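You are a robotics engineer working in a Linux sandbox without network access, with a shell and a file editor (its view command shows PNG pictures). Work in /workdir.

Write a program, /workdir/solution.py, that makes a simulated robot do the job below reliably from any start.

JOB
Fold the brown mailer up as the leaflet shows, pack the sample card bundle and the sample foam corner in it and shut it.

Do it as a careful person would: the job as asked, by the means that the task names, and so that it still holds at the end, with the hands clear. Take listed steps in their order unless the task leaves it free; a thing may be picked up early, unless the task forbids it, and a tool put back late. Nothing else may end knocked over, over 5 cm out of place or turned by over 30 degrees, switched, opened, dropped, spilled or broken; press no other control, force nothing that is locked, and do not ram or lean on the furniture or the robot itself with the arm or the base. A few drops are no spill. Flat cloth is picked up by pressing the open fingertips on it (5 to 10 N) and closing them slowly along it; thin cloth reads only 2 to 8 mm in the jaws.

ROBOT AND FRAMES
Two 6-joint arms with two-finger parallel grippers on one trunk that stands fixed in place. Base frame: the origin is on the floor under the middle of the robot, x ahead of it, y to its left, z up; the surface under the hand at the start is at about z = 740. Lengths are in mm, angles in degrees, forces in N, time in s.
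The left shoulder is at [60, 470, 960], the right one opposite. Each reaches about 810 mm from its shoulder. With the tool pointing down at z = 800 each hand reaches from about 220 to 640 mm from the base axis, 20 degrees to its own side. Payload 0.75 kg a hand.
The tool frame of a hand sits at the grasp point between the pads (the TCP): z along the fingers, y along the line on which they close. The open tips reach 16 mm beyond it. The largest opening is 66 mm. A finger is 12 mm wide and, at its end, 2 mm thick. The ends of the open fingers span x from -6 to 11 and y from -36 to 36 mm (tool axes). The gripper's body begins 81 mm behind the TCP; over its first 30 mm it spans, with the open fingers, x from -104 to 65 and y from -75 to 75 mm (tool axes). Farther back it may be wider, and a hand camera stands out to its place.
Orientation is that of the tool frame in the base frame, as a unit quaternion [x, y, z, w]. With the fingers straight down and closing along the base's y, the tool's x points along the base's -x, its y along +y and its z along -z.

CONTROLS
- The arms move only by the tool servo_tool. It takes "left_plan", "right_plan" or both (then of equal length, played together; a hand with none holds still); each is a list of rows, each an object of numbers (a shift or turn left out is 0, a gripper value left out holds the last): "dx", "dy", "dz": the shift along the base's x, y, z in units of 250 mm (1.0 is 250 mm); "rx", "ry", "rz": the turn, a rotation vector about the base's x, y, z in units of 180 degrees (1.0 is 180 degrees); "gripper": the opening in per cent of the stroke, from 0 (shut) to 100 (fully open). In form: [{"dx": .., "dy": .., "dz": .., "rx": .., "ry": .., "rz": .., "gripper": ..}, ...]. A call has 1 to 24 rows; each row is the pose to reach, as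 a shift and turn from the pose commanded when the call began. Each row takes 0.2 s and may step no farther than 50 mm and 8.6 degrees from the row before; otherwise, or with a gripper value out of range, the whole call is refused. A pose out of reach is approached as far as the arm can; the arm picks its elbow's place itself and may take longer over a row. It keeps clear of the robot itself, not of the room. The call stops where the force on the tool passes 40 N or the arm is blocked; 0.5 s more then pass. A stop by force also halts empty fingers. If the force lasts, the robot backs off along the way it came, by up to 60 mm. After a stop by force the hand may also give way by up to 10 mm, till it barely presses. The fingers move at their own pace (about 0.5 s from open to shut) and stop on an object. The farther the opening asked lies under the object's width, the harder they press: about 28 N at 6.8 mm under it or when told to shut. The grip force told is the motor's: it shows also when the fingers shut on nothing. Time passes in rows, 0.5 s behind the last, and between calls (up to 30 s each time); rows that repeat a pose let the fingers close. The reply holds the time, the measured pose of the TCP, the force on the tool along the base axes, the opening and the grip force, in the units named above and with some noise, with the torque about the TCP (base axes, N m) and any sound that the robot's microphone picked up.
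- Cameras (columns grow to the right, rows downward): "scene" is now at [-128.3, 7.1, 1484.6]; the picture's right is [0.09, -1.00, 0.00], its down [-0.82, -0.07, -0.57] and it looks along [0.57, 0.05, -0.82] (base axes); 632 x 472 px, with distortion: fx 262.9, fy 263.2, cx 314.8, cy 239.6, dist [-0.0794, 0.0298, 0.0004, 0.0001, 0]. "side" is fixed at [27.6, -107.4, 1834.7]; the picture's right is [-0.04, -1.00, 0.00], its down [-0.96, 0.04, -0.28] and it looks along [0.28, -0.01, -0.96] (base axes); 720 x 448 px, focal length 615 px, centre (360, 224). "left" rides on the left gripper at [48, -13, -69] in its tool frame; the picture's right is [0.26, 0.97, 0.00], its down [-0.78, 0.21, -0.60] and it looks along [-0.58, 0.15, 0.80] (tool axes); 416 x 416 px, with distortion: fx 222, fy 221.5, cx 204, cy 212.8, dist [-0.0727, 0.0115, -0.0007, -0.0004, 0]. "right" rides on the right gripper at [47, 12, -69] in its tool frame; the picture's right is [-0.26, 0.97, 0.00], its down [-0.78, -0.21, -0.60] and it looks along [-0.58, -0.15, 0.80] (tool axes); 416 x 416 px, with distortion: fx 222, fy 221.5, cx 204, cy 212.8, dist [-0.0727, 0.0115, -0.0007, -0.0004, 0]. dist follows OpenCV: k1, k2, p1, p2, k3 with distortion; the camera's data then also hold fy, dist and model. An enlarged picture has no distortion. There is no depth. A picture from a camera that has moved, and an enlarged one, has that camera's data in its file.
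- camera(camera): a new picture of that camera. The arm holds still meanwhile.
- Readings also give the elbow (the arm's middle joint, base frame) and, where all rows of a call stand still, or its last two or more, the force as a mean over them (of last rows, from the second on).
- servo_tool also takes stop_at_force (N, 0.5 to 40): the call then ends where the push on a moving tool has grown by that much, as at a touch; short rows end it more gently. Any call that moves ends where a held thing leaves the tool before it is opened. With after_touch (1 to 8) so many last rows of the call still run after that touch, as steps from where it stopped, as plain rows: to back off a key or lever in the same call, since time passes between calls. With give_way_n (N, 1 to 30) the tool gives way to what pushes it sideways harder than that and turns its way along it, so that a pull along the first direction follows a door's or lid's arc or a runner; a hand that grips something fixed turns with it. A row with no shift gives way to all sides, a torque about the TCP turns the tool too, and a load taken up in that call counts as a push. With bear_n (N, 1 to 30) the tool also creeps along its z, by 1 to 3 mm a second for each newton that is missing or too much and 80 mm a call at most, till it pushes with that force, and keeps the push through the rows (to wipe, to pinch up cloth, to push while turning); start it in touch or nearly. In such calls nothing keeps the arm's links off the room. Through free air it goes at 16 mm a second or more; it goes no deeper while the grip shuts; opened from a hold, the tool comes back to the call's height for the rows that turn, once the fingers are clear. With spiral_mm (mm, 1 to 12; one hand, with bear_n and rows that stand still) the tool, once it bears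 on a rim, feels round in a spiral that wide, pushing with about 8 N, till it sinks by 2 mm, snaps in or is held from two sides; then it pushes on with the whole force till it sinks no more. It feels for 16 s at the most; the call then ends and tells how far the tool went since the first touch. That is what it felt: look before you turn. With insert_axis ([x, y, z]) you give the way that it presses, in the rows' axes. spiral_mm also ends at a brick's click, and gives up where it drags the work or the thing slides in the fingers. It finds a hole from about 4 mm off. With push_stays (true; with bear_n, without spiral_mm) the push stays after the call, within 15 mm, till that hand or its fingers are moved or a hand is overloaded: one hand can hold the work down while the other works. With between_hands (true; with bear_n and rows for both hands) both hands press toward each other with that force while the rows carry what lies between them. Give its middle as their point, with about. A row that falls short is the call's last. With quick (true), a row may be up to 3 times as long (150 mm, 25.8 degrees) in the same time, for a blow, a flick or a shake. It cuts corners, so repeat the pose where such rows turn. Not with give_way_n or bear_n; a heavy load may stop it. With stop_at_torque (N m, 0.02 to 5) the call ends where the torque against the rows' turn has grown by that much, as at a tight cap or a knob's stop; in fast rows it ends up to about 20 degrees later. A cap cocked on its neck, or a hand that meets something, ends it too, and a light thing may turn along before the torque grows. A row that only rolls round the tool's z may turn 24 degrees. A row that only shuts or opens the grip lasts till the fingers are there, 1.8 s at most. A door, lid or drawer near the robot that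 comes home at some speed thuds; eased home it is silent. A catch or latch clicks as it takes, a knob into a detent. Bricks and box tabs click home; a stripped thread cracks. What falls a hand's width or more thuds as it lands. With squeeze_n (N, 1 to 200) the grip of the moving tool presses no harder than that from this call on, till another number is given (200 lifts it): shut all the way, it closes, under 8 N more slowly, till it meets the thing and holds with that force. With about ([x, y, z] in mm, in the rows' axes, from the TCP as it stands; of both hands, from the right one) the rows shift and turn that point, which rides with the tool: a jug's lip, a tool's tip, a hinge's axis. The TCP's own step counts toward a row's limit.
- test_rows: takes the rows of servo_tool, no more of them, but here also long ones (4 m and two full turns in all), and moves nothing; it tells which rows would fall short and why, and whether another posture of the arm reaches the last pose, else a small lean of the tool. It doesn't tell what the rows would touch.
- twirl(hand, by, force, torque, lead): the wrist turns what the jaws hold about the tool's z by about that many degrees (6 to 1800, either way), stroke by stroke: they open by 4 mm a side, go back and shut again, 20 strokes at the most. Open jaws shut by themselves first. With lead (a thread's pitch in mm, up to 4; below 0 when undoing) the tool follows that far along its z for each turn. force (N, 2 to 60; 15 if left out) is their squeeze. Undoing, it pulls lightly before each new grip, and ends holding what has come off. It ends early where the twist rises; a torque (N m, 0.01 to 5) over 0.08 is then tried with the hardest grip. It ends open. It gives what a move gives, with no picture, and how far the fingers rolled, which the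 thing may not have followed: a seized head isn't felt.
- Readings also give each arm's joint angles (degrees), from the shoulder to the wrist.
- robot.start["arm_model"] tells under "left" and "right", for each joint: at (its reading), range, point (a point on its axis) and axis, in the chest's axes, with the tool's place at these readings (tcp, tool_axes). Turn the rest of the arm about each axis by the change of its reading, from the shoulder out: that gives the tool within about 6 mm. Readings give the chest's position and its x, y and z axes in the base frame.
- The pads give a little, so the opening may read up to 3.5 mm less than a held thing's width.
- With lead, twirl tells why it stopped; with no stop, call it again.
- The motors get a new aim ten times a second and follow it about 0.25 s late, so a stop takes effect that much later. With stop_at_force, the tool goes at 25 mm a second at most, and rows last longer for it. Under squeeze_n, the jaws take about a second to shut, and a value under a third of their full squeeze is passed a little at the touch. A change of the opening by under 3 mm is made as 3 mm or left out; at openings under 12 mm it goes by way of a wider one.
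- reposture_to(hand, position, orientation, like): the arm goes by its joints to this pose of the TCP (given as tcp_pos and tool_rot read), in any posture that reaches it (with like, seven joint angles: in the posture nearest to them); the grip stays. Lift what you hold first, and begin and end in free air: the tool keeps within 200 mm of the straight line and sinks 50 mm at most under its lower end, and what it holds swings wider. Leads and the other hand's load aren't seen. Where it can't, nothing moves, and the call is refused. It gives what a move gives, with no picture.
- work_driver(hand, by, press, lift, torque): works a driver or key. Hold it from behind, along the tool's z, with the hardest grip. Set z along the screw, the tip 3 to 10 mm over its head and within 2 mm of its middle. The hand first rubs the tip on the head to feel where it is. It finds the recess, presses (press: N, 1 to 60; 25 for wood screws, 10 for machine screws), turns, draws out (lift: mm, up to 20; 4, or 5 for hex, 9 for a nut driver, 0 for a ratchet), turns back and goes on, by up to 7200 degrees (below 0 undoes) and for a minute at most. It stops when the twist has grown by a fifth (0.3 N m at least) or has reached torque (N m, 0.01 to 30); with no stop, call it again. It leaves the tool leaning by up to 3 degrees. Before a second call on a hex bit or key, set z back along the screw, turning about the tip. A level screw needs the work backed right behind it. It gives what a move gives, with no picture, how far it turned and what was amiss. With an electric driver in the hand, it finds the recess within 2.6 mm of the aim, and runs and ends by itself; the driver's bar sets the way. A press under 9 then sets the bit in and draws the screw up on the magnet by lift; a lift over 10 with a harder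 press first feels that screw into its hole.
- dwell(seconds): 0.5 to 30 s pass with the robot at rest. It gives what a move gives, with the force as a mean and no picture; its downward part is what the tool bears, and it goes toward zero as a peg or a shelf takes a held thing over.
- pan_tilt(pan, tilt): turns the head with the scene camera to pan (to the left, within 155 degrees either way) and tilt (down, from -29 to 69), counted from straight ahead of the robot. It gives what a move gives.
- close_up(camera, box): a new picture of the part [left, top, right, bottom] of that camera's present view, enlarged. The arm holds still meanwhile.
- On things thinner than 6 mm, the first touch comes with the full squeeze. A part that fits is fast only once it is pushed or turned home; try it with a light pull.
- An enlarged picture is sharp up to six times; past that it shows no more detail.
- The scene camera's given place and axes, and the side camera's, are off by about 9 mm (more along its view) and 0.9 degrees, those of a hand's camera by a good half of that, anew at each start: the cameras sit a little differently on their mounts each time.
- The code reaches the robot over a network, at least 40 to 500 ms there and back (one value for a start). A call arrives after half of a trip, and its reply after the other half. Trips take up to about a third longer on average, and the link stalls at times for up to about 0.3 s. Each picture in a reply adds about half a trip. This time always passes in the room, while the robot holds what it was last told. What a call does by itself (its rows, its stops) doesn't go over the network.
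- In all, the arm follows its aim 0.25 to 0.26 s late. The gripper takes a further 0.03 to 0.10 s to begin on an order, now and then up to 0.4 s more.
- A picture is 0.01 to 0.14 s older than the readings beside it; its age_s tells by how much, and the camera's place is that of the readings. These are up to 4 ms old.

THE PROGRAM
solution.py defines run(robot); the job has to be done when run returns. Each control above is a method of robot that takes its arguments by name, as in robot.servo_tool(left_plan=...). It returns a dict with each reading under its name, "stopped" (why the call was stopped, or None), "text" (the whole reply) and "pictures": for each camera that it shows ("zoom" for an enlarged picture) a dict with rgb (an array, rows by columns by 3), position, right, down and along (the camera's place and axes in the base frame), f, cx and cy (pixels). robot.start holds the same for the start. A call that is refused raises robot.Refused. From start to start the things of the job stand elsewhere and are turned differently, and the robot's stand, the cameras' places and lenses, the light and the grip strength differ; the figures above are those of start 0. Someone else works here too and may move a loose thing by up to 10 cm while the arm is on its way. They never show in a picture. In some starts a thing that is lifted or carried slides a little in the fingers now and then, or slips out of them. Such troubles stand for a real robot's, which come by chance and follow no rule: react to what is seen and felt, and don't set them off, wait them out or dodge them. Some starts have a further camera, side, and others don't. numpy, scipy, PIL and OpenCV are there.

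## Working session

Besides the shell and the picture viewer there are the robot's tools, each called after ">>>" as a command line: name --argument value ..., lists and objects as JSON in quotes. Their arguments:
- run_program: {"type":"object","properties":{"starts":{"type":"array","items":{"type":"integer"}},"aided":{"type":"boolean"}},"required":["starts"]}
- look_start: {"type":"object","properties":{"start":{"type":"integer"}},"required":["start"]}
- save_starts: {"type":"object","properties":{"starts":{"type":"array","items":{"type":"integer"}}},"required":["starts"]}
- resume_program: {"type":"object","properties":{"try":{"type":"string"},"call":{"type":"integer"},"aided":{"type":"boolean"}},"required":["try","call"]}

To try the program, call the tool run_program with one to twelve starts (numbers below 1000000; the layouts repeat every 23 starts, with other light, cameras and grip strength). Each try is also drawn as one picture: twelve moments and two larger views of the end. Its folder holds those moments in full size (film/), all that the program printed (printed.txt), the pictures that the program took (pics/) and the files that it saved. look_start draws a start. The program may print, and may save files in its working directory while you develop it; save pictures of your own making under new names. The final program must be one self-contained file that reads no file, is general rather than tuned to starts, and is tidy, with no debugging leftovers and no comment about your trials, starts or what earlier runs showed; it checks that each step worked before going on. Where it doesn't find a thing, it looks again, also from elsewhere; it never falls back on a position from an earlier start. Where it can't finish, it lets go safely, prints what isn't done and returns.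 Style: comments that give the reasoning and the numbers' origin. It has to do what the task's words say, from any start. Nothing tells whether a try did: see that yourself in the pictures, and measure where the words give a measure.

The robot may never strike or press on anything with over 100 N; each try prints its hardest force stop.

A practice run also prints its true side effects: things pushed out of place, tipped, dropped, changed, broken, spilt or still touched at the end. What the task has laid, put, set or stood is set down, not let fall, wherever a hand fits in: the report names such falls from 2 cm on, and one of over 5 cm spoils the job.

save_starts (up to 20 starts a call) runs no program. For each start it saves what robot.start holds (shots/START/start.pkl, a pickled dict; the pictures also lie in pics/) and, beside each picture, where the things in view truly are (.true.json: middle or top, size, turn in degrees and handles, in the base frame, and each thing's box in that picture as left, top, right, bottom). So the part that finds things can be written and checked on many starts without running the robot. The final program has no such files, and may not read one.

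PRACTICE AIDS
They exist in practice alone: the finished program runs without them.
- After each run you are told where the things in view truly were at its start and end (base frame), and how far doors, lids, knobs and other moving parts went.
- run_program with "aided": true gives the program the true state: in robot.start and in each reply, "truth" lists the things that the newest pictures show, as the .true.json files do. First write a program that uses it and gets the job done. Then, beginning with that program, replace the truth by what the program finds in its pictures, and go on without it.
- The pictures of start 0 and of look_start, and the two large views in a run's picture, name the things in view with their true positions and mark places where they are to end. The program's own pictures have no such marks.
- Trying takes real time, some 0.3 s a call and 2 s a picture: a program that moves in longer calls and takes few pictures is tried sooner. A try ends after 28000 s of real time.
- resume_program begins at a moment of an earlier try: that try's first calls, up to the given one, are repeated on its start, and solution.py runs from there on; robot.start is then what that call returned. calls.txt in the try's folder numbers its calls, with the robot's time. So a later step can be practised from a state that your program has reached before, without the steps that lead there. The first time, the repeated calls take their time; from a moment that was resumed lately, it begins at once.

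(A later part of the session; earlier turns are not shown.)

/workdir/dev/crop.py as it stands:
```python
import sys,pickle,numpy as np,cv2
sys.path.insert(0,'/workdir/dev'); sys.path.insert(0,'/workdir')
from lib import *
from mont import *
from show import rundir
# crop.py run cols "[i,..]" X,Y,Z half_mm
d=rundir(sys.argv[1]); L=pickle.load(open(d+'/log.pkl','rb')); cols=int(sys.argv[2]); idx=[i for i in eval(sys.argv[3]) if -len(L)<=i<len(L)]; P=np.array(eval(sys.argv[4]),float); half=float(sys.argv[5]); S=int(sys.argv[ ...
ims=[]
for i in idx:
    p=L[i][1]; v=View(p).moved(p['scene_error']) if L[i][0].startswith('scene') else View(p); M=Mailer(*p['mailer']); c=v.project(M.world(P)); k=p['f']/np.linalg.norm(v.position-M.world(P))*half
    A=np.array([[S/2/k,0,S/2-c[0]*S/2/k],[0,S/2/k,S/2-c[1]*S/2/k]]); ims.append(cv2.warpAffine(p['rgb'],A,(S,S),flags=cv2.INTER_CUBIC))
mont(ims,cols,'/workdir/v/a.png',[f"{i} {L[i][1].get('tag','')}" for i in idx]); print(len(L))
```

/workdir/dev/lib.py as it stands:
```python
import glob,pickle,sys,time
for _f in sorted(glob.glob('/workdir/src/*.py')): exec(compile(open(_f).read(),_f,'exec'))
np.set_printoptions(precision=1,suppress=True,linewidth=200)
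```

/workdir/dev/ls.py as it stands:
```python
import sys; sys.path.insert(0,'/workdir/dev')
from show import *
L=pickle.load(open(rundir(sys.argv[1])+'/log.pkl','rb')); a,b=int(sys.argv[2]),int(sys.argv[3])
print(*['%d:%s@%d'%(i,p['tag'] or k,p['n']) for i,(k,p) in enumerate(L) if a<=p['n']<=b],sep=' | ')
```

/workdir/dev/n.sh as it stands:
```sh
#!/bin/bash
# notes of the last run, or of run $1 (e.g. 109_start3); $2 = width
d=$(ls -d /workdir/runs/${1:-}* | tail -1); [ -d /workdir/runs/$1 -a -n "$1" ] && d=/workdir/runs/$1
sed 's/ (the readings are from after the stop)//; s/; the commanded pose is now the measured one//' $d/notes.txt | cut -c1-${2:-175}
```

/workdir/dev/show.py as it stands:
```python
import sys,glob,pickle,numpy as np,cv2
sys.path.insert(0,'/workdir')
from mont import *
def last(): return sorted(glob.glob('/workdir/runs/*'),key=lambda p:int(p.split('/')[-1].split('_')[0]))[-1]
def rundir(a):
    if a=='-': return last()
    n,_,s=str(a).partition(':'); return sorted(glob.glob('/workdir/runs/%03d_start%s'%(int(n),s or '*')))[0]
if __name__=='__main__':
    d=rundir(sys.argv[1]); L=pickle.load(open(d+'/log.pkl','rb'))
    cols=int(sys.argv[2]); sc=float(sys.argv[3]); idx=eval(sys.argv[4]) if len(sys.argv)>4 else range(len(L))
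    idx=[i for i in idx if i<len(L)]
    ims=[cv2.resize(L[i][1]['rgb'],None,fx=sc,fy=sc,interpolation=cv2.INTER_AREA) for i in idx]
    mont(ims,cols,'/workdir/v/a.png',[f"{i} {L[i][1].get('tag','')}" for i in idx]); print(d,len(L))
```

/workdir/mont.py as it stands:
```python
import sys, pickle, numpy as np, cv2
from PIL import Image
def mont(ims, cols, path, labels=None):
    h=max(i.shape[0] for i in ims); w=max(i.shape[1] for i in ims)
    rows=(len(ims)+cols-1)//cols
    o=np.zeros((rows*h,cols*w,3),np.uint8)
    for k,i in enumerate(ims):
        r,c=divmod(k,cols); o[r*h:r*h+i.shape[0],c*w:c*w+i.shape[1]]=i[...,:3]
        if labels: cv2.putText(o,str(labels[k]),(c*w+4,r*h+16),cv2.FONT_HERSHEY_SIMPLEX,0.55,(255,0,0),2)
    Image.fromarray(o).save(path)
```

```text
truly, parts that move: brown mailer left back ear turns from 90 (shut) to 0 (open) degrees: 0 at the start, -2.2 to 155 on the way, 79.2 at the end; brown mailer right back ear turns from 90 (shut) to 0 (open) degrees: 0 at the start, -3.5 to 157.2 on the way, 80.3 at the end; brown mailer left lid wing turns from 90 (shut) to 0 (open) degrees: 0 at the start, 0 to 47 on the way, 15 at the end; brown mailer right wall top turns from 90 (shut) to 0 (open) degrees: 0 at the start, -6.1 to 23.4 on the way, 9 at the end; brown mailer right outer wall turns from 90 (shut) to 0 (open) degrees: -0 at the start, -0 to 90.4 on the way, 49.4 at the end; brown mailer right inner wall turns from 90 (shut) to 0 (open) degrees: 0 at the start, -0.7 to 127.2 on the way, 74.7 at the end; brown mailer right lid wing turns from 90 (shut) to 0 (open) degrees: 0 at the start, -0.8 to 3.6 on the way, -0.8 at the end; brown mailer left wall top turns from 90 (shut) to 0 (open) degrees: 0 at the start, -3.1 to 0.2 on the way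, 0.1 at the end
FAILED the right wall is not locked

start 17: the program ran to its end; ended at 1436 s after 708 calls; force stops 4, the hardest at 40 N; side effects: none; picture: runs/110_start17/film.png
truly, at the start (base frame, mm): brown mailer middle [248.0, 89.0, 741.0], turned -111.0 degrees; sample card bundle middle [371.0, 436.0, 748.0], turned 152.0 degrees; brown mailer inside top [251.0, 88.0, 743.0], turned -111.0 degrees; sample foam corner middle [351.0, -303.0, 748.0], turned -146.0 degrees; brown mailer right lid wing middle [374.0, -71.0, 741.0], turned to 0.0 degrees (shut 90.0, open 0.0); brown mailer right back ear middle [289.0, -49.0, 741.0], turned to 0.0 degrees (shut 90.0, open 0.0); brown mailer lid middle [411.0, 28.0, 741.0], turned to -0.0 degrees (shut 90.0, open 0.0); brown mailer back wall middle [330.0, 58.0, 741.0], turned to -0.0 degrees (shut 90.0, open 0.0); brown mailer tuck flap middle [489.0, -1.0, 741.0], turned to -0.0 degrees (shut 90.0, open 0.0); brown mailer right outer wall middle [204.0, -28.0, 741.0], turned to -0.0 degrees (shut 90.0, open 0.0); brown mailer left inner wall middle [316.0, 271.0, 741.0], turned to 0.0 degrees (shut 90.0, open 0.0); brown mailer right wall top middle [192.0, -61.0, 741.0], turned to 0.0 degrees (shut 90.0, open 0.0); brown mailer left lid wing middle [448.0, 126.0, 741.0], turned to 0.0 degrees (shut 90.0, open 0.0); brown mailer left back ear middle [369.0, 166.0, 741.0], turned to 0.0 degrees (shut 90.0, open 0.0); brown mailer left wall top middle [304.0, 239.0, 741.0], turned to 0.0 degrees (shut 90.0, open 0.0); brown mailer right inner wall middle [180.0, -93.0, 741.0], turned to 0.0 degrees (shut 90.0, open 0.0)
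truly, at the end (base frame, mm): brown mailer middle [344.0, 7.0, 742.0], turned -93.0 degrees; sample card bundle middle [349.0, 48.0, 751.0], turned 85.0 degrees; brown mailer inside top [348.0, 7.0, 743.0], turned -93.0 degrees; sample foam corner middle [333.0, -34.0, 752.0], turned -93.0 degrees; brown mailer left wall top middle [348.0, 97.0, 804.0], turned to 94.9 degrees (shut 90.0, open 0.0); brown mailer right wall top middle [340.0, -83.0, 804.0], turned to 94.1 degrees (shut 90.0, open 0.0); brown mailer left front ear middle [316.0, 98.0, 772.0], turned to 89.5 degrees (shut 90.0, open 0.0); brown mailer left outer wall middle [348.0, 100.0, 773.0], turned to 89.6 degrees (shut 90.0, open 0.0); brown mailer left inner wall middle [348.0, 94.0, 773.0], turned to 85.4 degrees (shut 90.0, open 0.0); brown mailer right outer wall middle [340.0, -87.0, 773.0], turned to 89.6 degrees (shut 90.0, open 0.0); brown mailer right front ear middle [308.0, -82.0, 772.0], turned to 89.5 degrees (shut 90.0, open 0.0); brown mailer left back ear middle [379.0, 96.0, 771.0], turned to 89.5 degrees (shut 90.0, open 0.0); brown mailer left lid wing middle [348.0, 83.0, 780.0], turned to 103.3 degrees (shut 90.0, open 0.0); brown mailer right inner wall middle [340.0, -79.0, 773.0], turned to 85.3 degrees (shut 90.0, open 0.0); brown mailer right back ear middle [371.0, -84.0, 771.0], turned to 89.5 degrees (shut 90.0, open 0.0); mailer leaflet middle [608.0, -226.0, 873.0], turned -95.0 degrees
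truly, parts that move: brown mailer right lid wing turns from 90 (shut) to 0 (open) degrees: 0 at the start, -4.3 to 172 on the way, 93.8 at the end; brown mailer right back ear turns from 90 (shut) to 0 (open) degrees: 0 at the start, -2.2 to 159.4 on the way, 89.5 at the end; brown mailer lid turns from 90 (shut) to 0 (open) degrees: -0 at the start, -16.4 to 91.2 on the way, 91.2 at the end; brown mailer back wall turns from 90 (shut) to 0 (open) degrees: -0 at the start, -2.3 to 126.5 on the way, 91.2 at the end; brown mailer tuck flap turns from 90 (shut) to 0 (open) degrees: -0 at the start, -0 to 125.8 on the way, 88.4 at the end; brown mailer right outer wall turns from 90 (shut) to 0 (open) degrees: -0 at the start, -0 to 90.5 on the way, 89.6 at the end; brown mailer left inner wall turns from 90 (shut) to 0 (open) degrees: 0 at the start, 0 to 135.2 on the way, 85.4 at the end; brown mailer right wall top turns from 90 (shut) to 0 (open) degrees: 0 at the start, -0.4 to 95 on the way, 94.1 at the end
DONE
```

```bash
cd /workdir; for s in 4 0 1 7 8 17; do echo "== $s"; dev/n.sh 110_start$s 150 | sed -n '/CK packed/,$p' | sed 's/ [a-z]\[[^]]*\] yaw[^|]*$//' | head -42; done | cut -c1-150 | head -150
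```

```text
== 4
CK packed 590
  132 l[-77,-22,62] w0 F[1,1,25] r[56,53,104] w49 F[3,-3,1] | li=85 lt=95 ri=86 rw=147 [335,16,-92,1] 
  pinched l[-78,-21,63] w0 F[0,1,25] r[47,55,102] w6 F[5,-3,3] | li=85 lt=95 ri=86 rw=172 [339,18,-90,1] 
#622 look 342 21 -90 (+4 +1 -0 t0) rw=108/94 
  132 l[-56,51,103] w48 F[-3,-3,1] r[76,-22,61] w0 F[-2,0,24] | li=85 lw=134 ri=85 rt=95 rw=94 [337,20,-90,0] 
  pinched l[-51,57,105] w6 F[-3,-2,1] r[76,-22,62] w0 F[1,0,26] | li=86 lw=172 lid=-0 ri=85 rt=95 rw=94 [339,19,-91,0] 
  75 l[-50,51,102] w7 F[-3,-3,12] | flap=75 li=86 lw=172 lid=11 rt=94 rw=94 [340,17,-90,2] 
  118 l[-50,54,102] w6 F[0,2,10] r[14,12,153] w0 F[2,-2,1] | flap=122 li=86 lw=172 lid=1 rt=94 rw=94 [340,17,-90,0] 
#671 look 350 13 -91 (+4 +0 +1 t0) flap=69/nan ~ rw=108/94
CK wings 671
  0/104 l[-89,-10,67] w0 F[0,2,21] r[15,50,166] w49 F[2,-1,4] | back=90 flap=106 lw=104 lid=2 rt=94 rw=94 [345,13,-92,0] 
  22/113 l[-89,-10,66] w0 F[3,3,18] r[14,3,137] w43 F[0,-5,9] | back=90 flap=115 lw=104 lid=32 rt=94 rw=94 [345,13,-92,0] 
  50/118 l[-89,-10,66] w0 F[1,2,21] r[14,-15,103] w49 F[0,-6,1] | flap=115 lw=103 lid=57 ri=85 rt=94 rw=94 [346,13,-91,0] 
  67/112 l[-89,-10,66] w0 F[2,2,20] r[16,-21,85] w48 F[-1,-4,7] | flap=115 lw=103 lid=69 ri=85 rw=94 [346,13,-91,0] 
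  80 l[-89,-10,66] w0 F[2,2,20] r[25,-30,74] w66 F[0,1,3] | flap=95 lw=103 lid=85 rw=94 [346,13,-91,0] 
  90 l[-89,-10,66] w0 F[2,3,19] r[25,-30,68] w66 F[5,-1,23] | flap=88 lw=103 lid=91 rw=94 [346,13,-91,0] 
#714 look 336 430 -118 (+34 +9 -27 t65)  ~ rw=108/89
    shut? 0.63 0.33
#715 look 336 431 -118 (+34 +9 -27 t65) lid=104/91 flap=72/88 ~ rw=108/89
    drag (-75, -24, 65) (75, -24, 65)
    TROUBLE the right arm does not reach [276. 363. 920.]
#717 look 344 446 -118 (+42 +24 -27 t65)  ~ back=81/91 rw=108/89
    shut? 0.64 0.33
#718 look 338 433 -118 (+36 +11 -27 t65) lid=104/91 flap=72/88 ~ back=81/91 rw=108/89
    drag (-75, -24, 65) (75, -24, 65)
    TROUBLE the right arm does not reach [277. 366. 920.]
#720 look 344 447 -118 (+42 +24 -27 t65)  ~ back=78/91 rw=108/89
    shut? 0.64 0.31
#721 look 344 446 -118 (+42 +23 -27 t65) lid=104/91 flap=71/88 ~ back=79/91 rw=108/89
FAILED the lid is not shut
== 0
CK packed 623
  132 l[-77,-20,62] w0 F[2,1,22] r[54,51,105] w48 F[2,1,4] | li=85 lt=95 lw=14 lid=30 rw=17 [339,18,-95,0] 
  pinched l[-77,-20,62] w0 F[1,1,24] r[45,48,104] w0 F[3,0,2] | li=85 lt=95 lw=16 lid=11 rw=36 [340,18,-94,0] 
#659 look 323 13 -102 (-3 -5 -0 t0) rw=19/17 
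    drag (-75, -24, 65) (75, -24, 65)
#669 look 342 13 -91 (-3 -5 -0 t0)  
  132 l[-76,-21,62] w0 F[1,0,23] r[55,51,106] w47 F[5,2,2] | li=85 lt=95 lw=15 lid=31 [337,18,-96,0] 
  pinched l[-76,-21,62] w0 F[2,0,25] r[41,46,105] w0 F[4,-1,2] | li=85 lt=95 lw=16 lid=17 rw=37 [337,18,-95,0] 
#703 look 320 12 -103 (-4 -5 -0 t0) rw=27/26 
    drag (-75, -24, 65) (75, -24, 65)
#714 look 342 11 -92 (-4 -6 -1 t0)  
  132 l[-75,-21,63] w0 F[1,2,24] r[58,53,106] w48 F[3,-2,0] | li=85 lt=95 lid=-6 rw=132 [345,17,-92,0] 
  pinched l[-75,-21,63] w0 F[0,1,24] r[50,58,105] w6 F[5,-3,3] | li=85 lt=95 lid=-2 rw=172 [347,18,-90,0] 
#743 look 343 14 -90 (-4 -5 -0 t0) rw=92/94 
  132 l[-57,54,105] w48 F[-3,-1,1] r[76,-21,62] w0 F[-3,1,22] | li=85 lt=94 lw=134 lid=-5 ri=85 rt=95 [346,19,-90,1] 
  pinched l[-50,59,104] w6 F[-6,-3,2] r[76,-21,62] w0 F[0,0,25] | li=85 lt=94 lw=172 ri=85 rt=95 [348,17,-92,1] 
  75 l[-51,55,100] w8 F[-4,-2,10] | flap=70 li=85 lt=94 lw=172 lid=14 [349,15,-91,3] 
  118 l[-51,56,101] w6 F[-1,0,10] r[16,14,152] w0 F[-1,1,3] | flap=124 li=85 lt=94 lw=172 ri=85 [349,15,-91,0] 
#795 look 350 5 -93 (-4 -6 -1 t0) flap=64/nan 
CK wings 795
  0/104 l[-90,-9,67] w0 F[0,1,21] r[13,38,161] w49 F[3,-2,3] | flap=108 li=85 lw=104 [354,11,-92,0] 
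  22/113 l[-90,-10,66] w0 F[-1,2,21] r[14,7,139] w42 F[-3,0,2] | flap=115 li=85 lw=103 lid=24 [354,11,-92,0] 
  50/118 l[-90,-10,66] w0 F[-1,1,21] r[16,-15,100] w51 F[5,-6,8] | flap=115 li=85 lw=103 lid=52 ri=85 [354,11,-92,0] 
STOP 813 stopped in row 1 (right hand): the held thing left the tool
  67/112 l[-90,-9,66] w0 F[0,3,23] r[15,-24,84] w47 F[2,-3,0] | flap=113 lw=103 lid=69 ri=85 [354,11,-92,0] 
  80 l[-90,-9,66] w0 F[1,2,22] r[18,-33,77] w66 F[1,0,2] | lw=103 lid=82 [354,11,-92,0] 
  90 l[-90,-9,66] w0 F[2,2,20] r[18,-34,73] w66 F[4,-2,22] | flap=50 lw=103 lid=86 [354,11,-92,0] 
#834 look 329 417 -118 (+23 -9 -25 t65)  ~ lid=90/46 flap=90/55
    shut? 0.39 0.49
#835 look 329 419 -118 (+23 -7 -25 t65) lid=56/46 flap=69/55 
    drag (-75, -24, 65) (75, -24, 65)
    TROUBLE the right arm does not reach [268. 352. 920.]
#839 look 328 420 -118 (+22 -9 -25 t66)  ~ lid=90/46 flap=90/55
    shut? 0.42 0.5
#840 look 329 421 -118 (+23 -8 -25 t66) lid=57/46 flap=73/55 
    drag (-75, -24, 65) (75, -24, 65)
    TROUBLE the right arm does not reach [267. 355. 920.]
#844 look 316 400 -118 (+10 -30 -25 t66)  ~ lid=90/46 flap=90/55
    shut? 0.42 0.41
#845 look 329 423 -118 (+23 -7 -25 t66) lid=56/46 flap=69/55 
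FAILED the lid is not shut
== 1
CK packed 611
  132 l[-76,-20,63] w0 F[0,1,27] r[58,55,105] w47 F[7,3,3] | li=86 lt=95 lw=12 lid=31 ri=86 rw=20 [341,14,-93,0] 
  pinched l[-76,-20,63] w0 F[0,1,27] r[46,52,104] w0 F[5,-3,3] | li=86 lt=95 lid=14 rw=33 [342,15,-92,0] 
#645 look 325 12 -100 (-1 -1 -0 t0) rw=21/21 
    drag (-75, -24, 65) (75, -24, 65)
#655 look 340 11 -93 (-2 -1 -1 t0)  
  132 l[-75,-21,63] w0 F[1,1,26] r[57,52,102] w48 F[3,-2,1] | li=85 lt=95 lid=-3 rw=135 [341,12,-93,0] 
  pinched l[-75,-20,63] w0 F[0,-1,27] r[50,57,104] w6 F[2,-1,0] | li=86 lt=94 lid=-0 rw=172 [343,14,-91,0] 
#684 look 340 13 -92 (-2 -2 -1 t0) rw=92/94 
  132 l[-59,54,104] w48 F[-4,-3,0] r[77,-19,63] w0 F[-2,2,24] | li=86 lw=136 lid=-4 ri=85 rt=95 [341,15,-91,0] 
  pinched l[-51,59,104] w6 F[-6,-4,3] r[77,-19,63] w0 F[0,1,26] | li=86 lw=172 ri=85 rt=95 [343,13,-93,0] 
  75 l[-51,55,103] w7 F[-3,-1,12] | flap=73 li=86 lw=172 lid=14 rt=94 [344,12,-92,3] 
  118 l[-50,56,103] w6 F[-1,-1,12] r[14,12,153] w0 F[1,-1,4] | flap=122 li=86 lw=172 rt=94 [344,12,-92,1] 
#738 look 347 5 -94 (-1 -1 -0 t0) flap=64/nan 
CK wings 738
  0/104 l[-89,-10,67] w0 F[2,4,21] r[14,41,161] w49 F[3,-3,3] | flap=110 li=86 lt=95 lw=104 lid=4 rt=94 [348,7,-94,0] 
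  22/113 l[-89,-10,67] w0 F[3,3,21] r[14,9,141] w42 F[-3,-2,4] | flap=115 li=86 lt=95 lw=104 lid=25 [348,7,-94,0] 
  50/118 l[-89,-10,67] w0 F[1,2,21] r[15,-16,100] w49 F[2,-4,2] | flap=115 li=86 lt=95 lw=103 lid=54 ri=85 [348,7,-94,0] 
  67/112 l[-89,-9,66] w0 F[3,3,22] r[14,-20,86] w46 F[2,-4,15] | flap=115 li=86 lt=95 lw=103 lid=70 ri=85 [349,7,-94,0] 
  80 l[-89,-9,66] w0 F[2,3,22] r[23,-31,75] w66 F[3,2,10] | flap=95 li=86 lt=95 lw=103 lid=84 [349,7,-94,0] 
  90 l[-89,-9,66] w0 F[4,4,18] r[23,-31,70] w65 F[7,0,33] | flap=91 li=86 lt=95 lw=103 lid=88 [349,7,-94,0] 
#773 look 347 6 -94 (-2 -1 -1 t0)  
    shut? 0.85 0.0
#774 look 347 5 -94 (-2 -2 -1 t0) lid=45/nan flap=44/nan 
  0/104 l[-89,-9,67] w0 F[2,1,22] r[16,-21,98] w49 F[3,-2,-1] | flap=97 li=86 lt=95 lw=103 lid=82 ri=85 [349,7,-93,0] 
  22/113 l[-89,-9,67] w0 F[2,2,22] r[15,-19,108] w42 F[0,0,-2] | flap=97 li=86 lt=95 lw=103 lid=82 ri=85 [349,7,-93,0] 
  50/118 l[-89,-9,67] w0 F[1,2,22] r[15,-14,101] w48 F[2,0,1] | flap=97 li=86 lt=95 lw=103 lid=82 ri=85 [349,7,-93,0] 
  67/112 l[-89,-9,67] w0 F[0,1,22] r[15,-22,86] w48 F[0,1,3] | flap=96 li=86 lt=95 lw=103 lid=82 ri=85 [349,7,-93,0] 
  80 l[-89,-10,67] w0 F[3,2,21] r[17,-46,77] w66 F[4,-1,3] | flap=96 li=86 lt=95 lw=103 lid=83 [346,7,-95,0] 
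  90 l[-89,-10,67] w0 F[3,4,20] r[17,-45,72] w65 F[6,-1,26] | flap=92 li=86 lt=95 lw=103 lid=88 [346,7,-95,0] 
#807 look 131 153 -90 (-173 -269 +3 t65)  
    shut? 0.86 0.0
CK shut 807
== 7
CK packed 598
  132 l[-77,-22,63] w0 F[2,1,25] r[56,52,106] w47 F[5,1,2] | li=85 lt=95 lw=11 lid=32 rw=20 [337,14,-93,0] 
  pinched l[-77,-22,63] w0 F[0,0,26] r[42,47,106] w0 F[4,-2,4] | li=85 lt=95 lid=17 rw=33 [337,14,-93,0] 
#631 look 319 15 -100 (-6 +1 -1 t0) rw=21/21 
    drag (-75, -24, 65) (75, -24, 65)
#641 look 350 11 -91 (+1 -1 -1 t0)  
  132 l[-79,-20,63] w0 F[-11,-5,35] r[75,76,102] w47 F[14,4,2] | li=86 lt=95 rw=69 [356,18,-86,1] 
  pinched l[-79,-19,63] w0 F[-1,1,25] r[63,76,100] w0 F[3,-1,2] | li=86 lt=94 rw=57 [365,25,-80,0] 
#675 look 341 14 -96 (+2 -1 -1 t0) rw=37/37 
  132 l[-76,-20,64] w0 F[0,1,24] r[56,51,104] w48 F[3,-1,1] | li=85 lt=95 lid=-4 ri=86 rw=136 [339,15,-95,0] 
  pinched l[-76,-20,64] w0 F[0,1,25] r[49,58,104] w6 F[4,-2,2] | li=85 lt=95 lid=-0 ri=86 rw=172 [341,16,-94,0] 
#701 look 342 16 -94 (+1 -2 -1 t0) rw=100/96 
  132 l[-57,52,104] w47 F[-5,2,3] r[76,-21,62] w0 F[-1,1,24] | lid=33 ri=86 rt=94 [334,19,-90,0] 
  pinched l[-46,54,104] w0 F[-5,-2,4] r[76,-21,62] w0 F[1,0,24] | lw=35 lid=11 ri=86 rt=94 [335,18,-91,0] 
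  75 l[-52,51,89] w0 F[0,0,0] | li=85 lw=26 lid=20 [334,17,-90,0] 
  118 l[-52,50,88] w0 F[0,0,0] r[15,16,153] w0 F[1,1,-1] | li=85 lw=26 lid=20 [323,13,-97,0] 
#749 look 294 9 -95 (+0 -1 -1 t0) flap=88/nan ~ lw=95/27
CK wings 749
    drag (-75, -24, 65) (75, -24, 65)
#759 look 342 10 -90 (+2 -2 -1 t0)  ~ lw=95/27
  0/104 l[-90,-9,67] w0 F[3,3,20] r[15,48,163] w49 F[2,-2,0] | back=91 flap=1 lw=27 lid=6 rw=96 [340,12,-89,0] 
  22/113 l[-91,-8,67] w0 F[0,4,21] r[17,14,143] w42 F[10,-2,16] | back=88 flap=1 lw=26 lid=20 rw=96 [341,13,-89,0] 
  50/118 l[-93,-8,67] w0 F[0,2,22] r[11,-16,103] w47 F[-5,0,3] | flap=-21 lw=-16 lid=52 rw=96 [342,15,-88,0] 
  67/112 l[-93,-8,67] w0 F[-1,2,23] r[13,-21,87] w47 F[-2,-1,9] | flap=-35 lw=-27 lid=65 rw=96 [342,15,-88,0] 
  80 l[-93,-8,67] w0 F[-1,1,23] r[15,-31,81] w66 F[-4,6,9] | flap=-63 lw=-36 lid=77 rw=96 [342,15,-88,0] 
  90 l[-93,-8,67] w0 F[-1,2,21] r[15,-32,73] w66 F[-5,5,21] | flap=-74 lw=-42 lid=86 rw=95 [342,15,-88,0] 
#799 look 126 86 -90 (-176 -354 -1 t74)  ~ lt=90/81 lw=95/-14 lid=90/40 back=79/91 flap=90/-36
    shut? 0.86 0.0
CK shut 799
== 8
CK packed 583
  132 l[-76,-20,64] w0 F[0,0,26] r[56,52,104] w47 F[5,2,4] | li=85 lt=95 lw=9 lid=33 rw=16 [336,13,-95,0] 
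  pinched l[-76,-20,63] w0 F[0,2,26] r[41,46,104] w0 F[5,-4,5] | li=85 lt=95 lid=21 rw=33 [337,13,-94,0] 
#615 look 325 11 -101 (+1 -1 -0 t0) rw=18/16 
    drag (-75, -24, 65) (75, -24, 65)
#625 look 343 10 -91 (+1 -2 -0 t0)  
  132 l[-76,-21,63] w0 F[0,0,26] r[57,53,103] w47 F[6,3,4] | li=86 lt=94 lw=11 lid=33 rt=95 [334,12,-95,0] 
  pinched l[-76,-21,63] w0 F[-1,0,26] r[46,52,103] w0 F[4,-3,3] | li=86 lt=94 lid=13 rw=35 [335,12,-95,0] 
#660 look 323 10 -102 (+1 -1 +0 t0) rw=25/24 
    drag (-75, -24, 65) (75, -24, 65)
#671 look 341 11 -92 (+0 -2 -0 t0)  
  132 l[-76,-21,63] w0 F[-1,1,25] r[57,53,102] w48 F[3,-4,1] | li=85 lt=95 lid=-10 rw=113 [344,15,-90,0] 
```

```bash
cd /workdir; for s in 3 9 11 13; do echo "== $s"; dev/n.sh 110_start$s 170 | sed -n '/CK ears/,$p' | sed -n '/gripped/,$p' | grep -v "^#.*~" | sed 's/  c\[.*//; s/  f\[.*//' | head -22; done
```

```text
== 3
  gripped l[-90,49,38] w2 F[0,-1,3] | flap=0 front=80 lbe=90 [397,9,-90,0] 
  clamped l[-92,19,18] w2 F[0,-3,21] | back=91 flap=0 front=80 lbe=88 lw=11 lid=-10 rbe=86 [394,10,-88,0] 
  roll 60 l[-92,18,16] w2 F[0,0,25] r[85,14,59] w44 F[8,-5,9] | back=92 lbe=88 lw=10 rbe=89 ri=105 ro=78 rt=9 [394,10,-88,0] 
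  roll 89 l[-92,18,16] w2 F[0,0,24] r[78,14,57] w32 F[-6,3,14] | back=92 lbe=88 lw=11 rbe=90 rfe=105 ri=123 ro=90 rt=-7 [394,10,-88,0] 
#466 look 389 11 -89 (-5 +1 -1 t0) rw=-3/-0 
    misfits 121.39 53.4 3.73 3.1
#467 look 389 11 -89 (-5 +1 -1 t0) ro=51/51 back=52/nan 
  gripped l[-91,44,37] w2 F[-1,0,6] | back=56 flap=0 lbe=91 lw=15 [395,12,-88,0] 
  clamped l[-91,23,20] w2 F[-2,-3,31] | back=92 flap=0 lbe=90 lw=11 lid=-12 rbe=88 [396,11,-86,0] 
  roll 60 l[-91,23,21] w2 F[-2,-2,30] r[84,13,57] w44 F[3,-1,4] | back=92 lbe=89 lw=11 rbe=89 ri=110 ro=79 [395,11,-86,0] 
  roll 89 l[-91,23,21] w2 F[-2,0,28] r[79,13,55] w34 F[-5,4,9] | back=92 lbe=89 lw=11 rbe=89 rfe=102 ri=128 ro=88 rt=-8 [395,11,-86,0] 
    misfits 97.78 3.05 0.67 3.6
  gripped l[-90,44,37] w2 F[1,1,4] | flap=0 lbe=90 lw=15 [396,9,-86,0] 
  clamped l[-91,22,20] w2 F[-1,-2,30] | back=92 flap=0 lbe=89 lw=11 lid=-11 rbe=88 [396,8,-84,0] 
    TROUBLE the right arm does not reach [ 405. -152.  904.]
    misfits 67.64 0.92 0.82 4.04
FAILED the right wall is not locked
== 9
  gripped l[-91,46,39] w2 F[-2,0,5] | flap=0 front=80 lbe=90 rfe=89 [385,-11,-88,0] 
  clamped l[-93,20,18] w2 F[0,-3,28] | back=92 flap=0 front=80 lbe=89 lw=10 lid=-9 rbe=88 rfe=89 [385,-11,-87,0] 
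  roll 60 l[-92,20,17] w2 F[-1,-3,28] r[83,14,59] w44 F[3,-1,6] | back=92 lbe=88 lw=11 rbe=89 rfe=89 ri=101 ro=81 rt=12 [385,-11,-87,0] 
  roll 89 l[-92,20,18] w2 F[-1,-1,27] r[86,14,53] w14 F[1,1,15] | back=92 lbe=89 lw=11 rbe=91 rfe=90 ri=132 ro=90 [385,-11,-87,0] 
  over l[93,-34,83] w0 F[-2,-1,0] r[88,14,51] w8 F[1,1,15] | back=91 flap=0 front=81 rbe=90 ri=122 ro=90 rt=58 [385,-11,-87,0]
  eased l[93,-31,74] w0.0 F[0,-1,30] r[89,13,49] w8.8 F[-2,2,13] g11 | 90.1 66.3 113.6 foot u86.9 z2.0 b82 f82 [385,-11,-88,0]
  pressed 29 l[93,-32,73] w0.0 F[-1,0,35] r[88,14,49] w8.8 F[-1,3,12] g11 | 90.1 69.7 110.4 foot u86.9 z1.6 b82 f82 [385,-11,-88,0]
  pressed 32 l[94,-35,72] w0.0 F[1,0,35] r[89,14,48] w8.8 F[-3,3,11] g11 | 90.2 74.1 106.1 foot u86.9 z1.1 b82 f82 [386,-11,-88,0]
  pressed 35 l[93,-33,74] w0.0 F[1,1,2] r[88,13,48] w8.8 F[1,0,2] g11 | 90.0 72.2 108.0 foot u87.0 z1.4 b83 f83 [386,-11,-88,0]
  pressed 38 l[92,-33,73] w0.0 F[5,4,6] r[87,13,48] w8.8 F[-1,0,1] g11 | 90.3 71.4 108.6 foot u86.8 z1.4 b83 f83 [386,-11,-88,0]
  eased 5 l[92,-33,73] w0.0 F[5,2,6] r[87,13,48] w9.1 F[-2,0,2] g7 | 90.4 71.4 108.7 foot u86.9 z1.4 b83 f83 [386,-11,-88,0]
  eased 3 l[92,-33,73] w0.0 F[5,3,4] r[87,13,48] w9.1 F[-1,0,2] g5 | 90.4 71.4 108.6 foot u86.8 z1.4 b83 f83 [386,-11,-88,0]
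  opened l[92,-33,73] w0.0 F[1,2,8] r[81,21,63] w20.3 F[1,-1,-2] g1 | 90.4 71.6 107.4 foot u85.6 z1.4 b83 f83 [385,-10,-88,0]
    SHORT rm can: row 8 (row 8: the arm would meet the other arm; short by 9.0 mm and 1.0 degrees)
#504 look 387 6 -87 (+1 +1 -0 t0) rw=-4/nan 
    misfits 153.76 56.74 0.19 3.06
#508 look 387 5 -87 (+1 -0 +0 t0) ro=52/52 back=57/nan 
  gripped l[-89,40,37] w2 F[1,0,3] | lbe=90 lw=14 rfe=89 [386,4,-87,0] 
  clamped l[-91,21,18] w2 F[0,-2,28] | back=92 flap=0 lbe=88 lw=11 lid=-8 rbe=88 rfe=89 [387,4,-85,0] 
    TROUBLE the right arm does not reach [ 401. -156.  904.]
#522 look 401 3 -84 (+2 -1 +1 t0) rw=-4/nan 
#525 look 401 4 -85 (+2 +0 +0 t0) rw=-4/nan 
== 11
  gripped l[-89,47,40] w2 F[0,0,5] | flap=0 lbe=90 lw=21 [386,15,-91,0] 
  clamped l[-90,19,19] w2 F[-2,-4,31] | back=92 flap=0 lbe=89 lid=-11 rbe=88 [385,14,-90,0] 
  roll 60 l[-91,19,19] w2 F[-1,-2,29] r[83,13,58] w44 F[5,-2,5] | back=92 lbe=89 rbe=89 ri=104 ro=79 rt=11 [385,14,-90,0] 
  roll 89 l[-90,20,20] w2 F[-1,-2,28] r[79,14,56] w35 F[-6,4,11] | back=92 lbe=89 rbe=89 ri=126 ro=87 rt=-6 [385,14,-90,0] 
  over l[94,-35,80] w0 F[-2,-1,1] r[88,12,51] w8 F[-1,1,12] | back=80 flap=0 rbe=90 ri=123 ro=90 rt=54 [385,15,-90,0]
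  eased l[95,-36,73] w0.0 F[5,2,27] r[89,12,49] w8.5 F[-1,3,12] g11 | 90.4 64.8 115.0 foot u86.8 z2.2 b82 f84 [385,15,-90,0]
  pressed 29 l[94,-36,73] w0.0 F[4,1,30] r[89,12,48] w8.9 F[-1,2,12] g11 | 90.4 67.5 112.4 foot u86.8 z1.9 b82 f84 [385,15,-90,0]
STOP 439 stopped in row 1 (left hand): the force on the tool passed its limit at 40 N
  eased 5 l[96,-39,74] w0.0 F[0,0,0] r[92,9,38] w9.2 F[-3,3,7] g5 | 89.9 69.8 110.3 foot u86.9 z1.7 b82 f84 [386,13,-92,0]
  eased 3 l[96,-39,74] w0.0 F[1,0,0] r[91,8,38] w9.2 F[-3,3,6] g5 | 89.9 69.8 110.3 foot u86.9 z1.7 b82 f84 [386,12,-92,0]
  opened l[97,-39,74] w0.0 F[1,1,0] r[87,10,47] w20.4 F[1,-1,-1] g1 | 89.7 59.1 95.1 foot u59.0 z9.5 b81 f84 [387,12,-92,0]
#459 look 388 11 -91 (+2 -1 -0 t0) rw=15/nan 
    misfits 56.66 64.64 0.0 2.88
#461 look 388 11 -91 (+2 -1 -0 t0) ro=51/52 back=54/nan 
  gripped l[-91,41,39] w2 F[0,0,4] | flap=0 lbe=90 [388,14,-91,0] 
  clamped l[-91,20,20] w2 F[-1,-3,30] | back=92 flap=0 lbe=89 lid=-10 rbe=88 [388,14,-90,0] 
    TROUBLE the right arm does not reach [ 389. -150.  904.]
#480 look 405 8 -88 (+2 -3 +1 t0) rw=-3/nan 
#483 look 404 8 -88 (+1 -3 +1 t0) rw=-3/nan 
    misfits 66.17 0.0 0.0 2.86
#487 look 404 9 -88 (+1 -2 +1 t0) ro=48/49 back=56/nan 
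  gripped l[-90,41,37] w2 F[0,1,3] | flap=0 lbe=90 [403,12,-88,0] 
== 13
  gripped l[-92,47,36] w2 F[0,1,3] | flap=0 lbe=90 [392,11,-91,0] 
  clamped l[-93,20,15] w2 F[1,-1,23] | back=92 flap=0 lbe=89 lw=7 lid=-12 rbe=88 [387,10,-90,0] 
  roll 60 l[-93,20,15] w2 F[0,0,23] r[82,14,59] w44 F[4,-2,6] | back=92 lbe=89 lw=8 rbe=89 ri=104 ro=79 rt=11 [387,10,-90,0] 
  roll 89 l[-93,20,15] w2 F[-1,1,22] r[76,14,58] w38 F[-6,5,13] | back=92 lbe=88 lw=8 rbe=89 rfe=103 ri=120 ro=87 [387,10,-90,0] 
#444 look 384 13 -90 (-2 +4 +0 t0) rw=-4/nan 
    misfits 55.31 55.23 3.97 2.51
#445 look 385 12 -89 (-1 +3 +1 t0) ro=51/51 back=56/nan 
  gripped l[-91,41,36] w2 F[1,-1,7] | flap=0 lbe=90 lw=15 [387,11,-89,0] 
  clamped l[-92,21,17] w2 F[2,2,20] | back=92 flap=0 lbe=88 lw=8 lid=-10 rbe=88 [386,11,-88,0] 
  roll 60 l[-92,21,18] w2 F[1,2,24] r[82,13,57] w44 F[4,-1,5] | back=92 lbe=88 lw=9 rbe=89 ri=111 ro=79 [386,11,-88,0] 
  roll 89 l[-92,21,18] w2 F[1,3,22] r[77,13,56] w38 F[-6,4,12] | back=92 lbe=88 lw=9 rbe=89 rfe=101 ri=124 ro=86 rt=-6 [386,11,-88,0] 
    misfits 61.82 3.47 1.4 3.99
  gripped l[-91,41,35] w2 F[0,0,4] | flap=0 lbe=90 lw=15 [388,10,-87,0] 
  clamped l[-92,22,18] w2 F[0,-1,26] | back=92 flap=0 lbe=89 lw=8 lid=-11 rbe=88 [386,10,-87,0] 
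    TROUBLE the right arm does not reach [ 397. -149.  904.]
    misfits 96.79 1.78 1.83 4.1
FAILED the right wall is not locked
```

```bash
cd /workdir; for s in 0 1 4 6 7 8 10 17; do echo "== $s"; dev/n.sh 110_start$s 170 | sed -n '/CK ears/,/CK right/p' | grep -E "clamped|roll|over|HEARD|STOP|eased |misfit" | sed 's/  c\[.*//; s/  f\[.*//' | head -12; done
```

```text
== 0
  clamped l[-92,19,18] w2 F[0,0,25] | back=92 flap=0 lbe=88 lw=12 lid=-12 rbe=88 [393,16,-89,0] 
  roll 60 l[-92,19,18] w2 F[0,0,24] r[82,14,60] w44 F[3,-2,4] | back=92 lbe=88 lw=14 rbe=89 ri=97 ro=86 rt=12 [393,16,-89,0] 
  roll 89 l[-92,20,18] w2 F[2,0,24] r[85,15,50] w15 F[-4,4,10] | back=92 lbe=88 lw=14 rbe=90 rfe=90 ri=128 ro=90 rt=28 [393,16,-89,0] 
  over l[96,-37,81] w0 F[-2,0,1] r[90,13,46] w8 F[-1,1,10] | back=88 flap=0 rbe=90 ri=121 ro=90 rt=58 [393,15,-90,0]
  eased l[97,-35,74] w0.0 F[0,1,33] r[90,13,45] w8.6 F[-2,3,9] g10 | 90.2 65.3 114.5 foot u86.8 z2.1 b82 f82 [393,14,-90,0]
  eased 5 l[96,-35,73] w0.0 F[3,1,34] r[91,11,40] w9.4 F[-5,4,5] g5 | 90.3 75.7 104.5 foot u86.8 z0.9 b83 f83 [393,14,-90,0]
HEARD 466 click, click
  eased 3 l[96,-35,72] w0.0 F[2,1,38] r[90,11,40] w9.2 F[-6,5,5] g5 | 90.3 79.6 100.7 foot u86.9 z0.5 b83 f83 [393,14,-90,0]
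STOP 468 stopped in row 5 (left hand): the force on the tool passed its limit at 40 N
    misfits 0.07 189.35 66.99 39.52
== 1
  clamped l[-93,19,17] w2 F[0,-2,25] | back=92 front=79 lbe=89 lw=14 lid=-12 rbe=88 [390,11,-87,0] 
  roll 60 l[-94,20,17] w2 F[-1,1,25] r[83,13,61] w44 F[8,-5,11] | back=92 lbe=89 lw=14 rbe=89 ri=105 ro=77 rt=9 [390,11,-87,0] 
  roll 89 l[-93,20,17] w2 F[0,-1,24] r[75,14,60] w36 F[-6,4,12] | back=92 lbe=89 lw=14 rbe=90 rfe=112 ri=119 ro=89 rt=-7 [390,11,-87,0] 
    misfits 53.64 67.13 4.89 4.66
  clamped l[-92,21,20] w2 F[-1,-2,28] | back=92 flap=0 lbe=89 lw=14 lid=-11 rbe=88 [390,11,-86,0] 
  roll 60 l[-92,21,20] w2 F[-1,-1,28] r[84,13,57] w43 F[4,-2,4] | back=92 lbe=88 lw=14 rbe=89 ri=112 ro=80 rw=-0 [390,11,-86,0] 
  roll 89 l[-92,21,20] w2 F[-1,-1,27] r[78,13,55] w36 F[-4,4,10] | back=92 lbe=89 lw=14 rbe=89 rfe=100 ri=128 ro=87 rt=-8 rw=-0 [390,11,-86,0] 
  over l[94,-37,82] w0 F[-1,-1,0] r[90,10,48] w9 F[1,2,10] | back=80 flap=0 rbe=90 ri=124 ro=90 rt=51 rw=-0 [390,10,-86,0]
  eased l[95,-36,74] w0.0 F[2,0,31] r[90,11,47] w8.5 F[0,0,13] g10 | 90.4 61.3 118.3 foot u86.8 z2.5 b81 f84 [390,10,-87,0]
STOP 455 stopped in row 2 (left hand): the force on the tool passed its limit at 40 N
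  eased 5 l[95,-40,73] w0.0 F[3,1,40] r[91,10,45] w9.3 F[-1,1,-3] g6 | 90.4 78.8 101.5 foot u86.9 z0.6 b83 f84 [391,9,-87,0]
STOP 458 stopped in row 2 (left hand): the force on the tool passed its limit at 40 N
== 4
  clamped l[-91,19,18] w2 F[-1,-3,25] | back=92 flap=0 front=81 lbe=89 lfe=89 lw=12 lid=-12 rbe=88 [384,9,-87,0] 
  roll 60 l[-91,19,18] w2 F[-1,-2,27] r[82,14,59] w44 F[3,-3,6] | back=92 lbe=89 lfe=89 lw=13 rbe=89 ri=98 ro=85 rt=11 [384,9,-87,0] 
  roll 89 l[-91,19,18] w2 F[0,-1,24] r[88,14,49] w14 F[-3,3,8] | back=92 lbe=89 lfe=89 lw=13 rbe=91 rfe=90 ri=130 ro=90 rt=30 [384,9,-88,0] 
  over l[97,-36,84] w0 F[-3,0,1] r[91,13,46] w8 F[-2,2,9] | back=91 flap=0 front=82 lfe=89 rbe=90 ri=121 ro=90 rt=58 [384,8,-89,0]
  eased l[97,-36,73] w0.0 F[-1,-1,32] r[92,12,44] w8.8 F[-3,4,7] g10 | 90.2 69.5 110.5 foot u86.8 z1.7 b82 f82 [385,8,-89,0]
HEARD 435 click, click
  eased 5 l[97,-36,72] w0.0 F[2,-2,39] r[92,13,43] w9.2 F[-3,5,9] g8 | 90.3 81.3 99.1 foot u86.9 z0.3 b83 f83 [385,8,-89,0]
STOP 437 stopped in row 2 (left hand): the force on the tool passed its limit at 42 N
    misfits 0.29 148.83 127.3 60.71
== 6
  clamped l[-91,19,19] w2 F[-3,-4,30] | back=92 lbe=89 lfe=90 lw=12 lid=-13 rbe=88 [389,13,-87,0] 
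  roll 60 l[-91,20,19] w2 F[-1,-2,30] r[81,13,59] w44 F[3,-2,6] | back=92 lbe=89 lfe=90 lw=12 rbe=89 ri=99 ro=84 rt=12 [389,13,-87,0] 
  roll 89 l[-91,20,19] w2 F[-2,-1,26] r[87,14,49] w14 F[-2,3,10] | back=92 lbe=89 lfe=90 lw=12 rbe=90 rfe=90 ri=131 ro=90 rt=27 [389,13,-87,0] 
  over l[97,-36,82] w0 F[-1,-1,1] r[91,12,45] w8 F[0,2,10] | back=90 lfe=90 rbe=90 ri=121 ro=90 rt=58 [389,12,-88,1]
  eased l[97,-35,74] w0.0 F[2,0,36] r[91,12,45] w9.0 F[-4,5,6] g10 | 90.2 75.8 104.4 foot u86.8 z0.9 b83 f83 [389,12,-88,0]
  eased 5 l[97,-35,73] w0.0 F[0,0,0] r[91,12,43] w9.4 F[-1,1,8] g7 | 89.9 83.3 97.0 foot u86.8 z0.1 b87 f88 [390,12,-88,0]
  eased 3 l[97,-35,73] w0.0 F[1,0,1] r[92,11,43] w9.4 F[0,0,2] g4 | 89.6 83.3 97.0 foot u86.8 z0.1 b87 f88 [390,12,-89,0]
== 7
  clamped l[-92,19,19] w2 F[-4,-4,29] | back=92 flap=0 front=82 lbe=90 lw=9 lid=-13 rbe=88 [382,13,-88,0] 
  roll 60 l[-92,20,19] w2 F[-3,-5,30] r[81,15,60] w44 F[3,0,5] | back=92 lbe=89 lw=12 rbe=90 ri=95 ro=88 rt=12 [382,13,-89,0] 
  roll 89 l[-91,21,19] w2 F[-3,-1,27] r[86,14,49] w13 F[-2,3,8] | back=92 lbe=90 lw=12 rbe=91 rfe=90 ri=130 ro=90 rt=33 [381,13,-89,0] 
STOP 433 stopped in row 2 (left hand): the force on the tool passed its limit at 40 N
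  over l[95,-35,83] w0 F[-2,-1,0] r[89,12,46] w8 F[-1,2,13] | back=91 flap=0 lid=-3 rbe=90 ri=121 ro=90 rt=59 [383,14,-90,1]
  eased l[95,-35,75] w0.0 F[-1,-1,32] r[89,13,44] w9.0 F[-2,3,11] g10 | 90.1 72.5 107.6 foot u86.8 z1.3 b82 f82 [382,14,-90,0]
HEARD 445 click, click
STOP 447 stopped in row 3 (left hand): the force on the tool passed its limit at 40 N
    misfits 0.19 183.55 42.74 39.54
== 8
  clamped l[-92,20,17] w2 F[-2,-3,28] | back=92 flap=0 lbe=89 lw=9 lid=-12 rbe=88 [384,13,-90,0] 
  roll 60 l[-93,21,18] w2 F[-1,-1,26] r[81,15,60] w43 F[3,-2,6] | back=92 lbe=89 lw=13 rbe=90 ri=98 ro=90 rt=12 [384,13,-90,0] 
  roll 89 l[-92,21,18] w2 F[0,0,24] r[85,14,49] w15 F[-4,3,11] | back=92 lbe=89 lw=12 rbe=90 rfe=90 ri=126 ro=90 rt=32 [384,12,-91,0] 
  over l[94,-34,83] w0 F[-1,-1,1] r[90,13,47] w8 F[-1,1,10] | back=86 flap=0 lid=-2 rbe=90 ri=122 ro=90 rt=58 [384,12,-91,0]
  eased l[94,-32,75] w0.0 F[1,1,31] r[90,13,46] w8.6 F[-3,4,8] g10 | 90.1 65.4 114.4 foot u86.8 z2.1 b82 f82 [384,12,-91,0]
HEARD 430 click, click
  eased 5 l[94,-35,73] w0.0 F[4,1,37] r[90,11,41] w9.4 F[-5,3,7] g6 | 90.3 79.6 100.7 foot u86.9 z0.5 b83 f83 [384,12,-92,0]
    misfits 0.08 160.86 42.92 40.34
== 10
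  clamped l[-93,19,17] w2 F[-1,-2,26] | back=92 flap=0 lbe=89 lw=12 lid=-13 rbe=88 [381,14,-88,0] 
  roll 60 l[-93,20,17] w2 F[0,-1,25] r[82,14,59] w44 F[3,-2,6] | back=92 lbe=88 lw=12 rbe=89 ri=100 ro=82 rt=12 [381,14,-88,0] 
  roll 89 l[-93,20,17] w2 F[-1,-1,25] r[86,14,50] w14 F[-5,4,8] | back=92 lbe=88 lw=12 rbe=90 rfe=90 ri=131 ro=90 rt=25 [381,14,-88,0] 
STOP 422 stopped in row 2 (left hand): the force on the tool passed its limit at 40 N
  over l[95,-33,84] w0 F[-2,-1,1] r[90,14,47] w8 F[-2,2,13] | back=89 flap=0 rbe=90 ri=121 ro=90 rt=59 [381,14,-89,1]
  eased l[94,-34,73] w0.0 F[2,1,31] r[90,14,46] w8.5 F[-3,4,10] g11 | 90.1 66.3 113.6 foot u86.9 z2.0 b82 f82 [382,14,-89,0]
STOP 438 stopped in row 1 (left hand): the force on the tool passed its limit at 40 N
HEARD 438 click, click
STOP 439 stopped in row 4 (left hand): the force on the tool passed its limit at 40 N
  eased 5 l[95,-37,72] w0.0 F[-1,0,3] r[89,13,44] w9.2 F[0,-1,2] g6 | 90.3 81.5 98.8 foot u86.8 z0.3 b87 f88 [383,14,-90,0]
    misfits 0.08 155.66 40.61 163.1
== 17
  clamped l[-92,21,18] w2 F[-2,-3,29] | back=92 front=81 lbe=89 lw=12 lid=-13 [381,13,-89,0] 
  roll 60 l[-92,21,18] w2 F[-2,-1,27] r[82,15,60] w44 F[4,-2,5] | back=92 lbe=89 lw=15 rbe=90 ri=95 ro=90 rt=16 rw=-4 [381,13,-90,0] 
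  roll 89 l[-92,21,18] w2 F[0,-1,26] r[88,14,48] w13 F[-3,4,9] | back=92 lbe=89 lw=14 rbe=91 rfe=90 ri=128 ro=90 rt=35 rw=-4 [380,13,-90,0] 
STOP 420 stopped in row 2 (left hand): the force on the tool passed its limit at 40 N
  over l[96,-35,82] w0 F[-2,0,1] r[90,13,47] w8 F[-2,2,11] | back=91 front=82 rbe=90 ri=121 ro=90 rt=59 rw=-4 [382,14,-91,1]
  eased l[97,-34,75] w0.0 F[-1,-1,32] r[91,13,45] w8.6 F[-1,3,10] g11 | 90.1 67.9 112.0 foot u86.8 z1.8 b82 f82 [381,13,-91,0]
STOP 434 stopped in row 1 (left hand): the force on the tool passed its limit at 40 N
  eased 5 l[96,-35,72] w0.0 F[0,-1,1] r[91,11,42] w9.5 F[-4,5,10] g7 | 89.6 83.2 97.1 foot u86.8 z0.2 b87 f88 [381,13,-92,0]
  eased 3 l[97,-35,72] w0.0 F[0,0,1] r[94,7,36] w9.6 F[-3,3,5] g4 | 89.6 83.1 97.3 foot u86.9 z0.2 b87 f88 [381,11,-92,0]
    misfits 1.69 124.82 58.37 52.73
```

```bash
cd /workdir; sed -n '478,490p' runs/110_start9/calls.txt | cut -c1-260; python3 dev/ls.py 110:0 623 760;  python3 dev/ls.py 110:4 671 716
```

```text
478 847.6 s servo_tool
479 847.8 s close_up
480 849.2 s servo_tool
481 849.3 s close_up
482 850.2 s servo_tool
483 850.4 s close_up
484 851.7 s servo_tool
485 851.8 s close_up
486 853.1 s servo_tool
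487 853.2 s close_up
488 855.0 s servo_tool
489 855.1 s close_up
490 857.5 s servo_tool
139:look:@623 | 140:scene_zoom@627 | 141:132@647 | 142:pinched@650 | 143:look:right wing@657 | 144:look:right wing@658 | 145:look:right wing@659 | 146:look:@669 | 147:scene_zoom@673 | 148:132@691 | 149:pinched@694 | 150:look:right wing@701 | 151:look:right wing@702 | 152:look:right wing@703 | 153:look:@714 | 154:scene_zoom@718 | 155:132@733 | 156:pinched@736 | 157:look:right wing@743 | 158:scene_zoom@747
152:look:flap@671 | 153:scene_zoom@675 | 154:0/104@680 | 155:22/113@687 | 156:50/118@693 | 157:67/112@699 | 158:80@701 | 159:90@703 | 160:look:@709 | 161:look:@710 | 162:look:@711 | 163:look:@712 | 164:look:@713 | 165:look:@714 | 166:look:lid,flap@715
```

```bash
cd /workdir; python3 dev/crop.py 110:0 3 "[139,141,142,145,155,156]" "(60,50,100)" 150 520; cp v/a.png v/b.png; python3 dev/crop.py 110:4 3 "[153,157,159]" "(-85,-10,65)" 60 520; cp v/a.png v/c.png; python3 dev/show.py 110:4 2 1 "[163,165]"; python3 - <<'E'
import cv2,numpy as np
a,b,c=[cv2.imread('/workdir/v/%s.png'%k) for k in 'bca']
w=max(x.shape[1] for x in (b,c)); pad=lambda x:np.pad(x,((0,0),(0,w-x.shape[1]),(0,0)))
cv2.imwrite('/workdir/v/c.png',np.vstack([pad(b),pad(c)]))
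E
```

```text
186
171
/workdir/runs/110_start4 171
```

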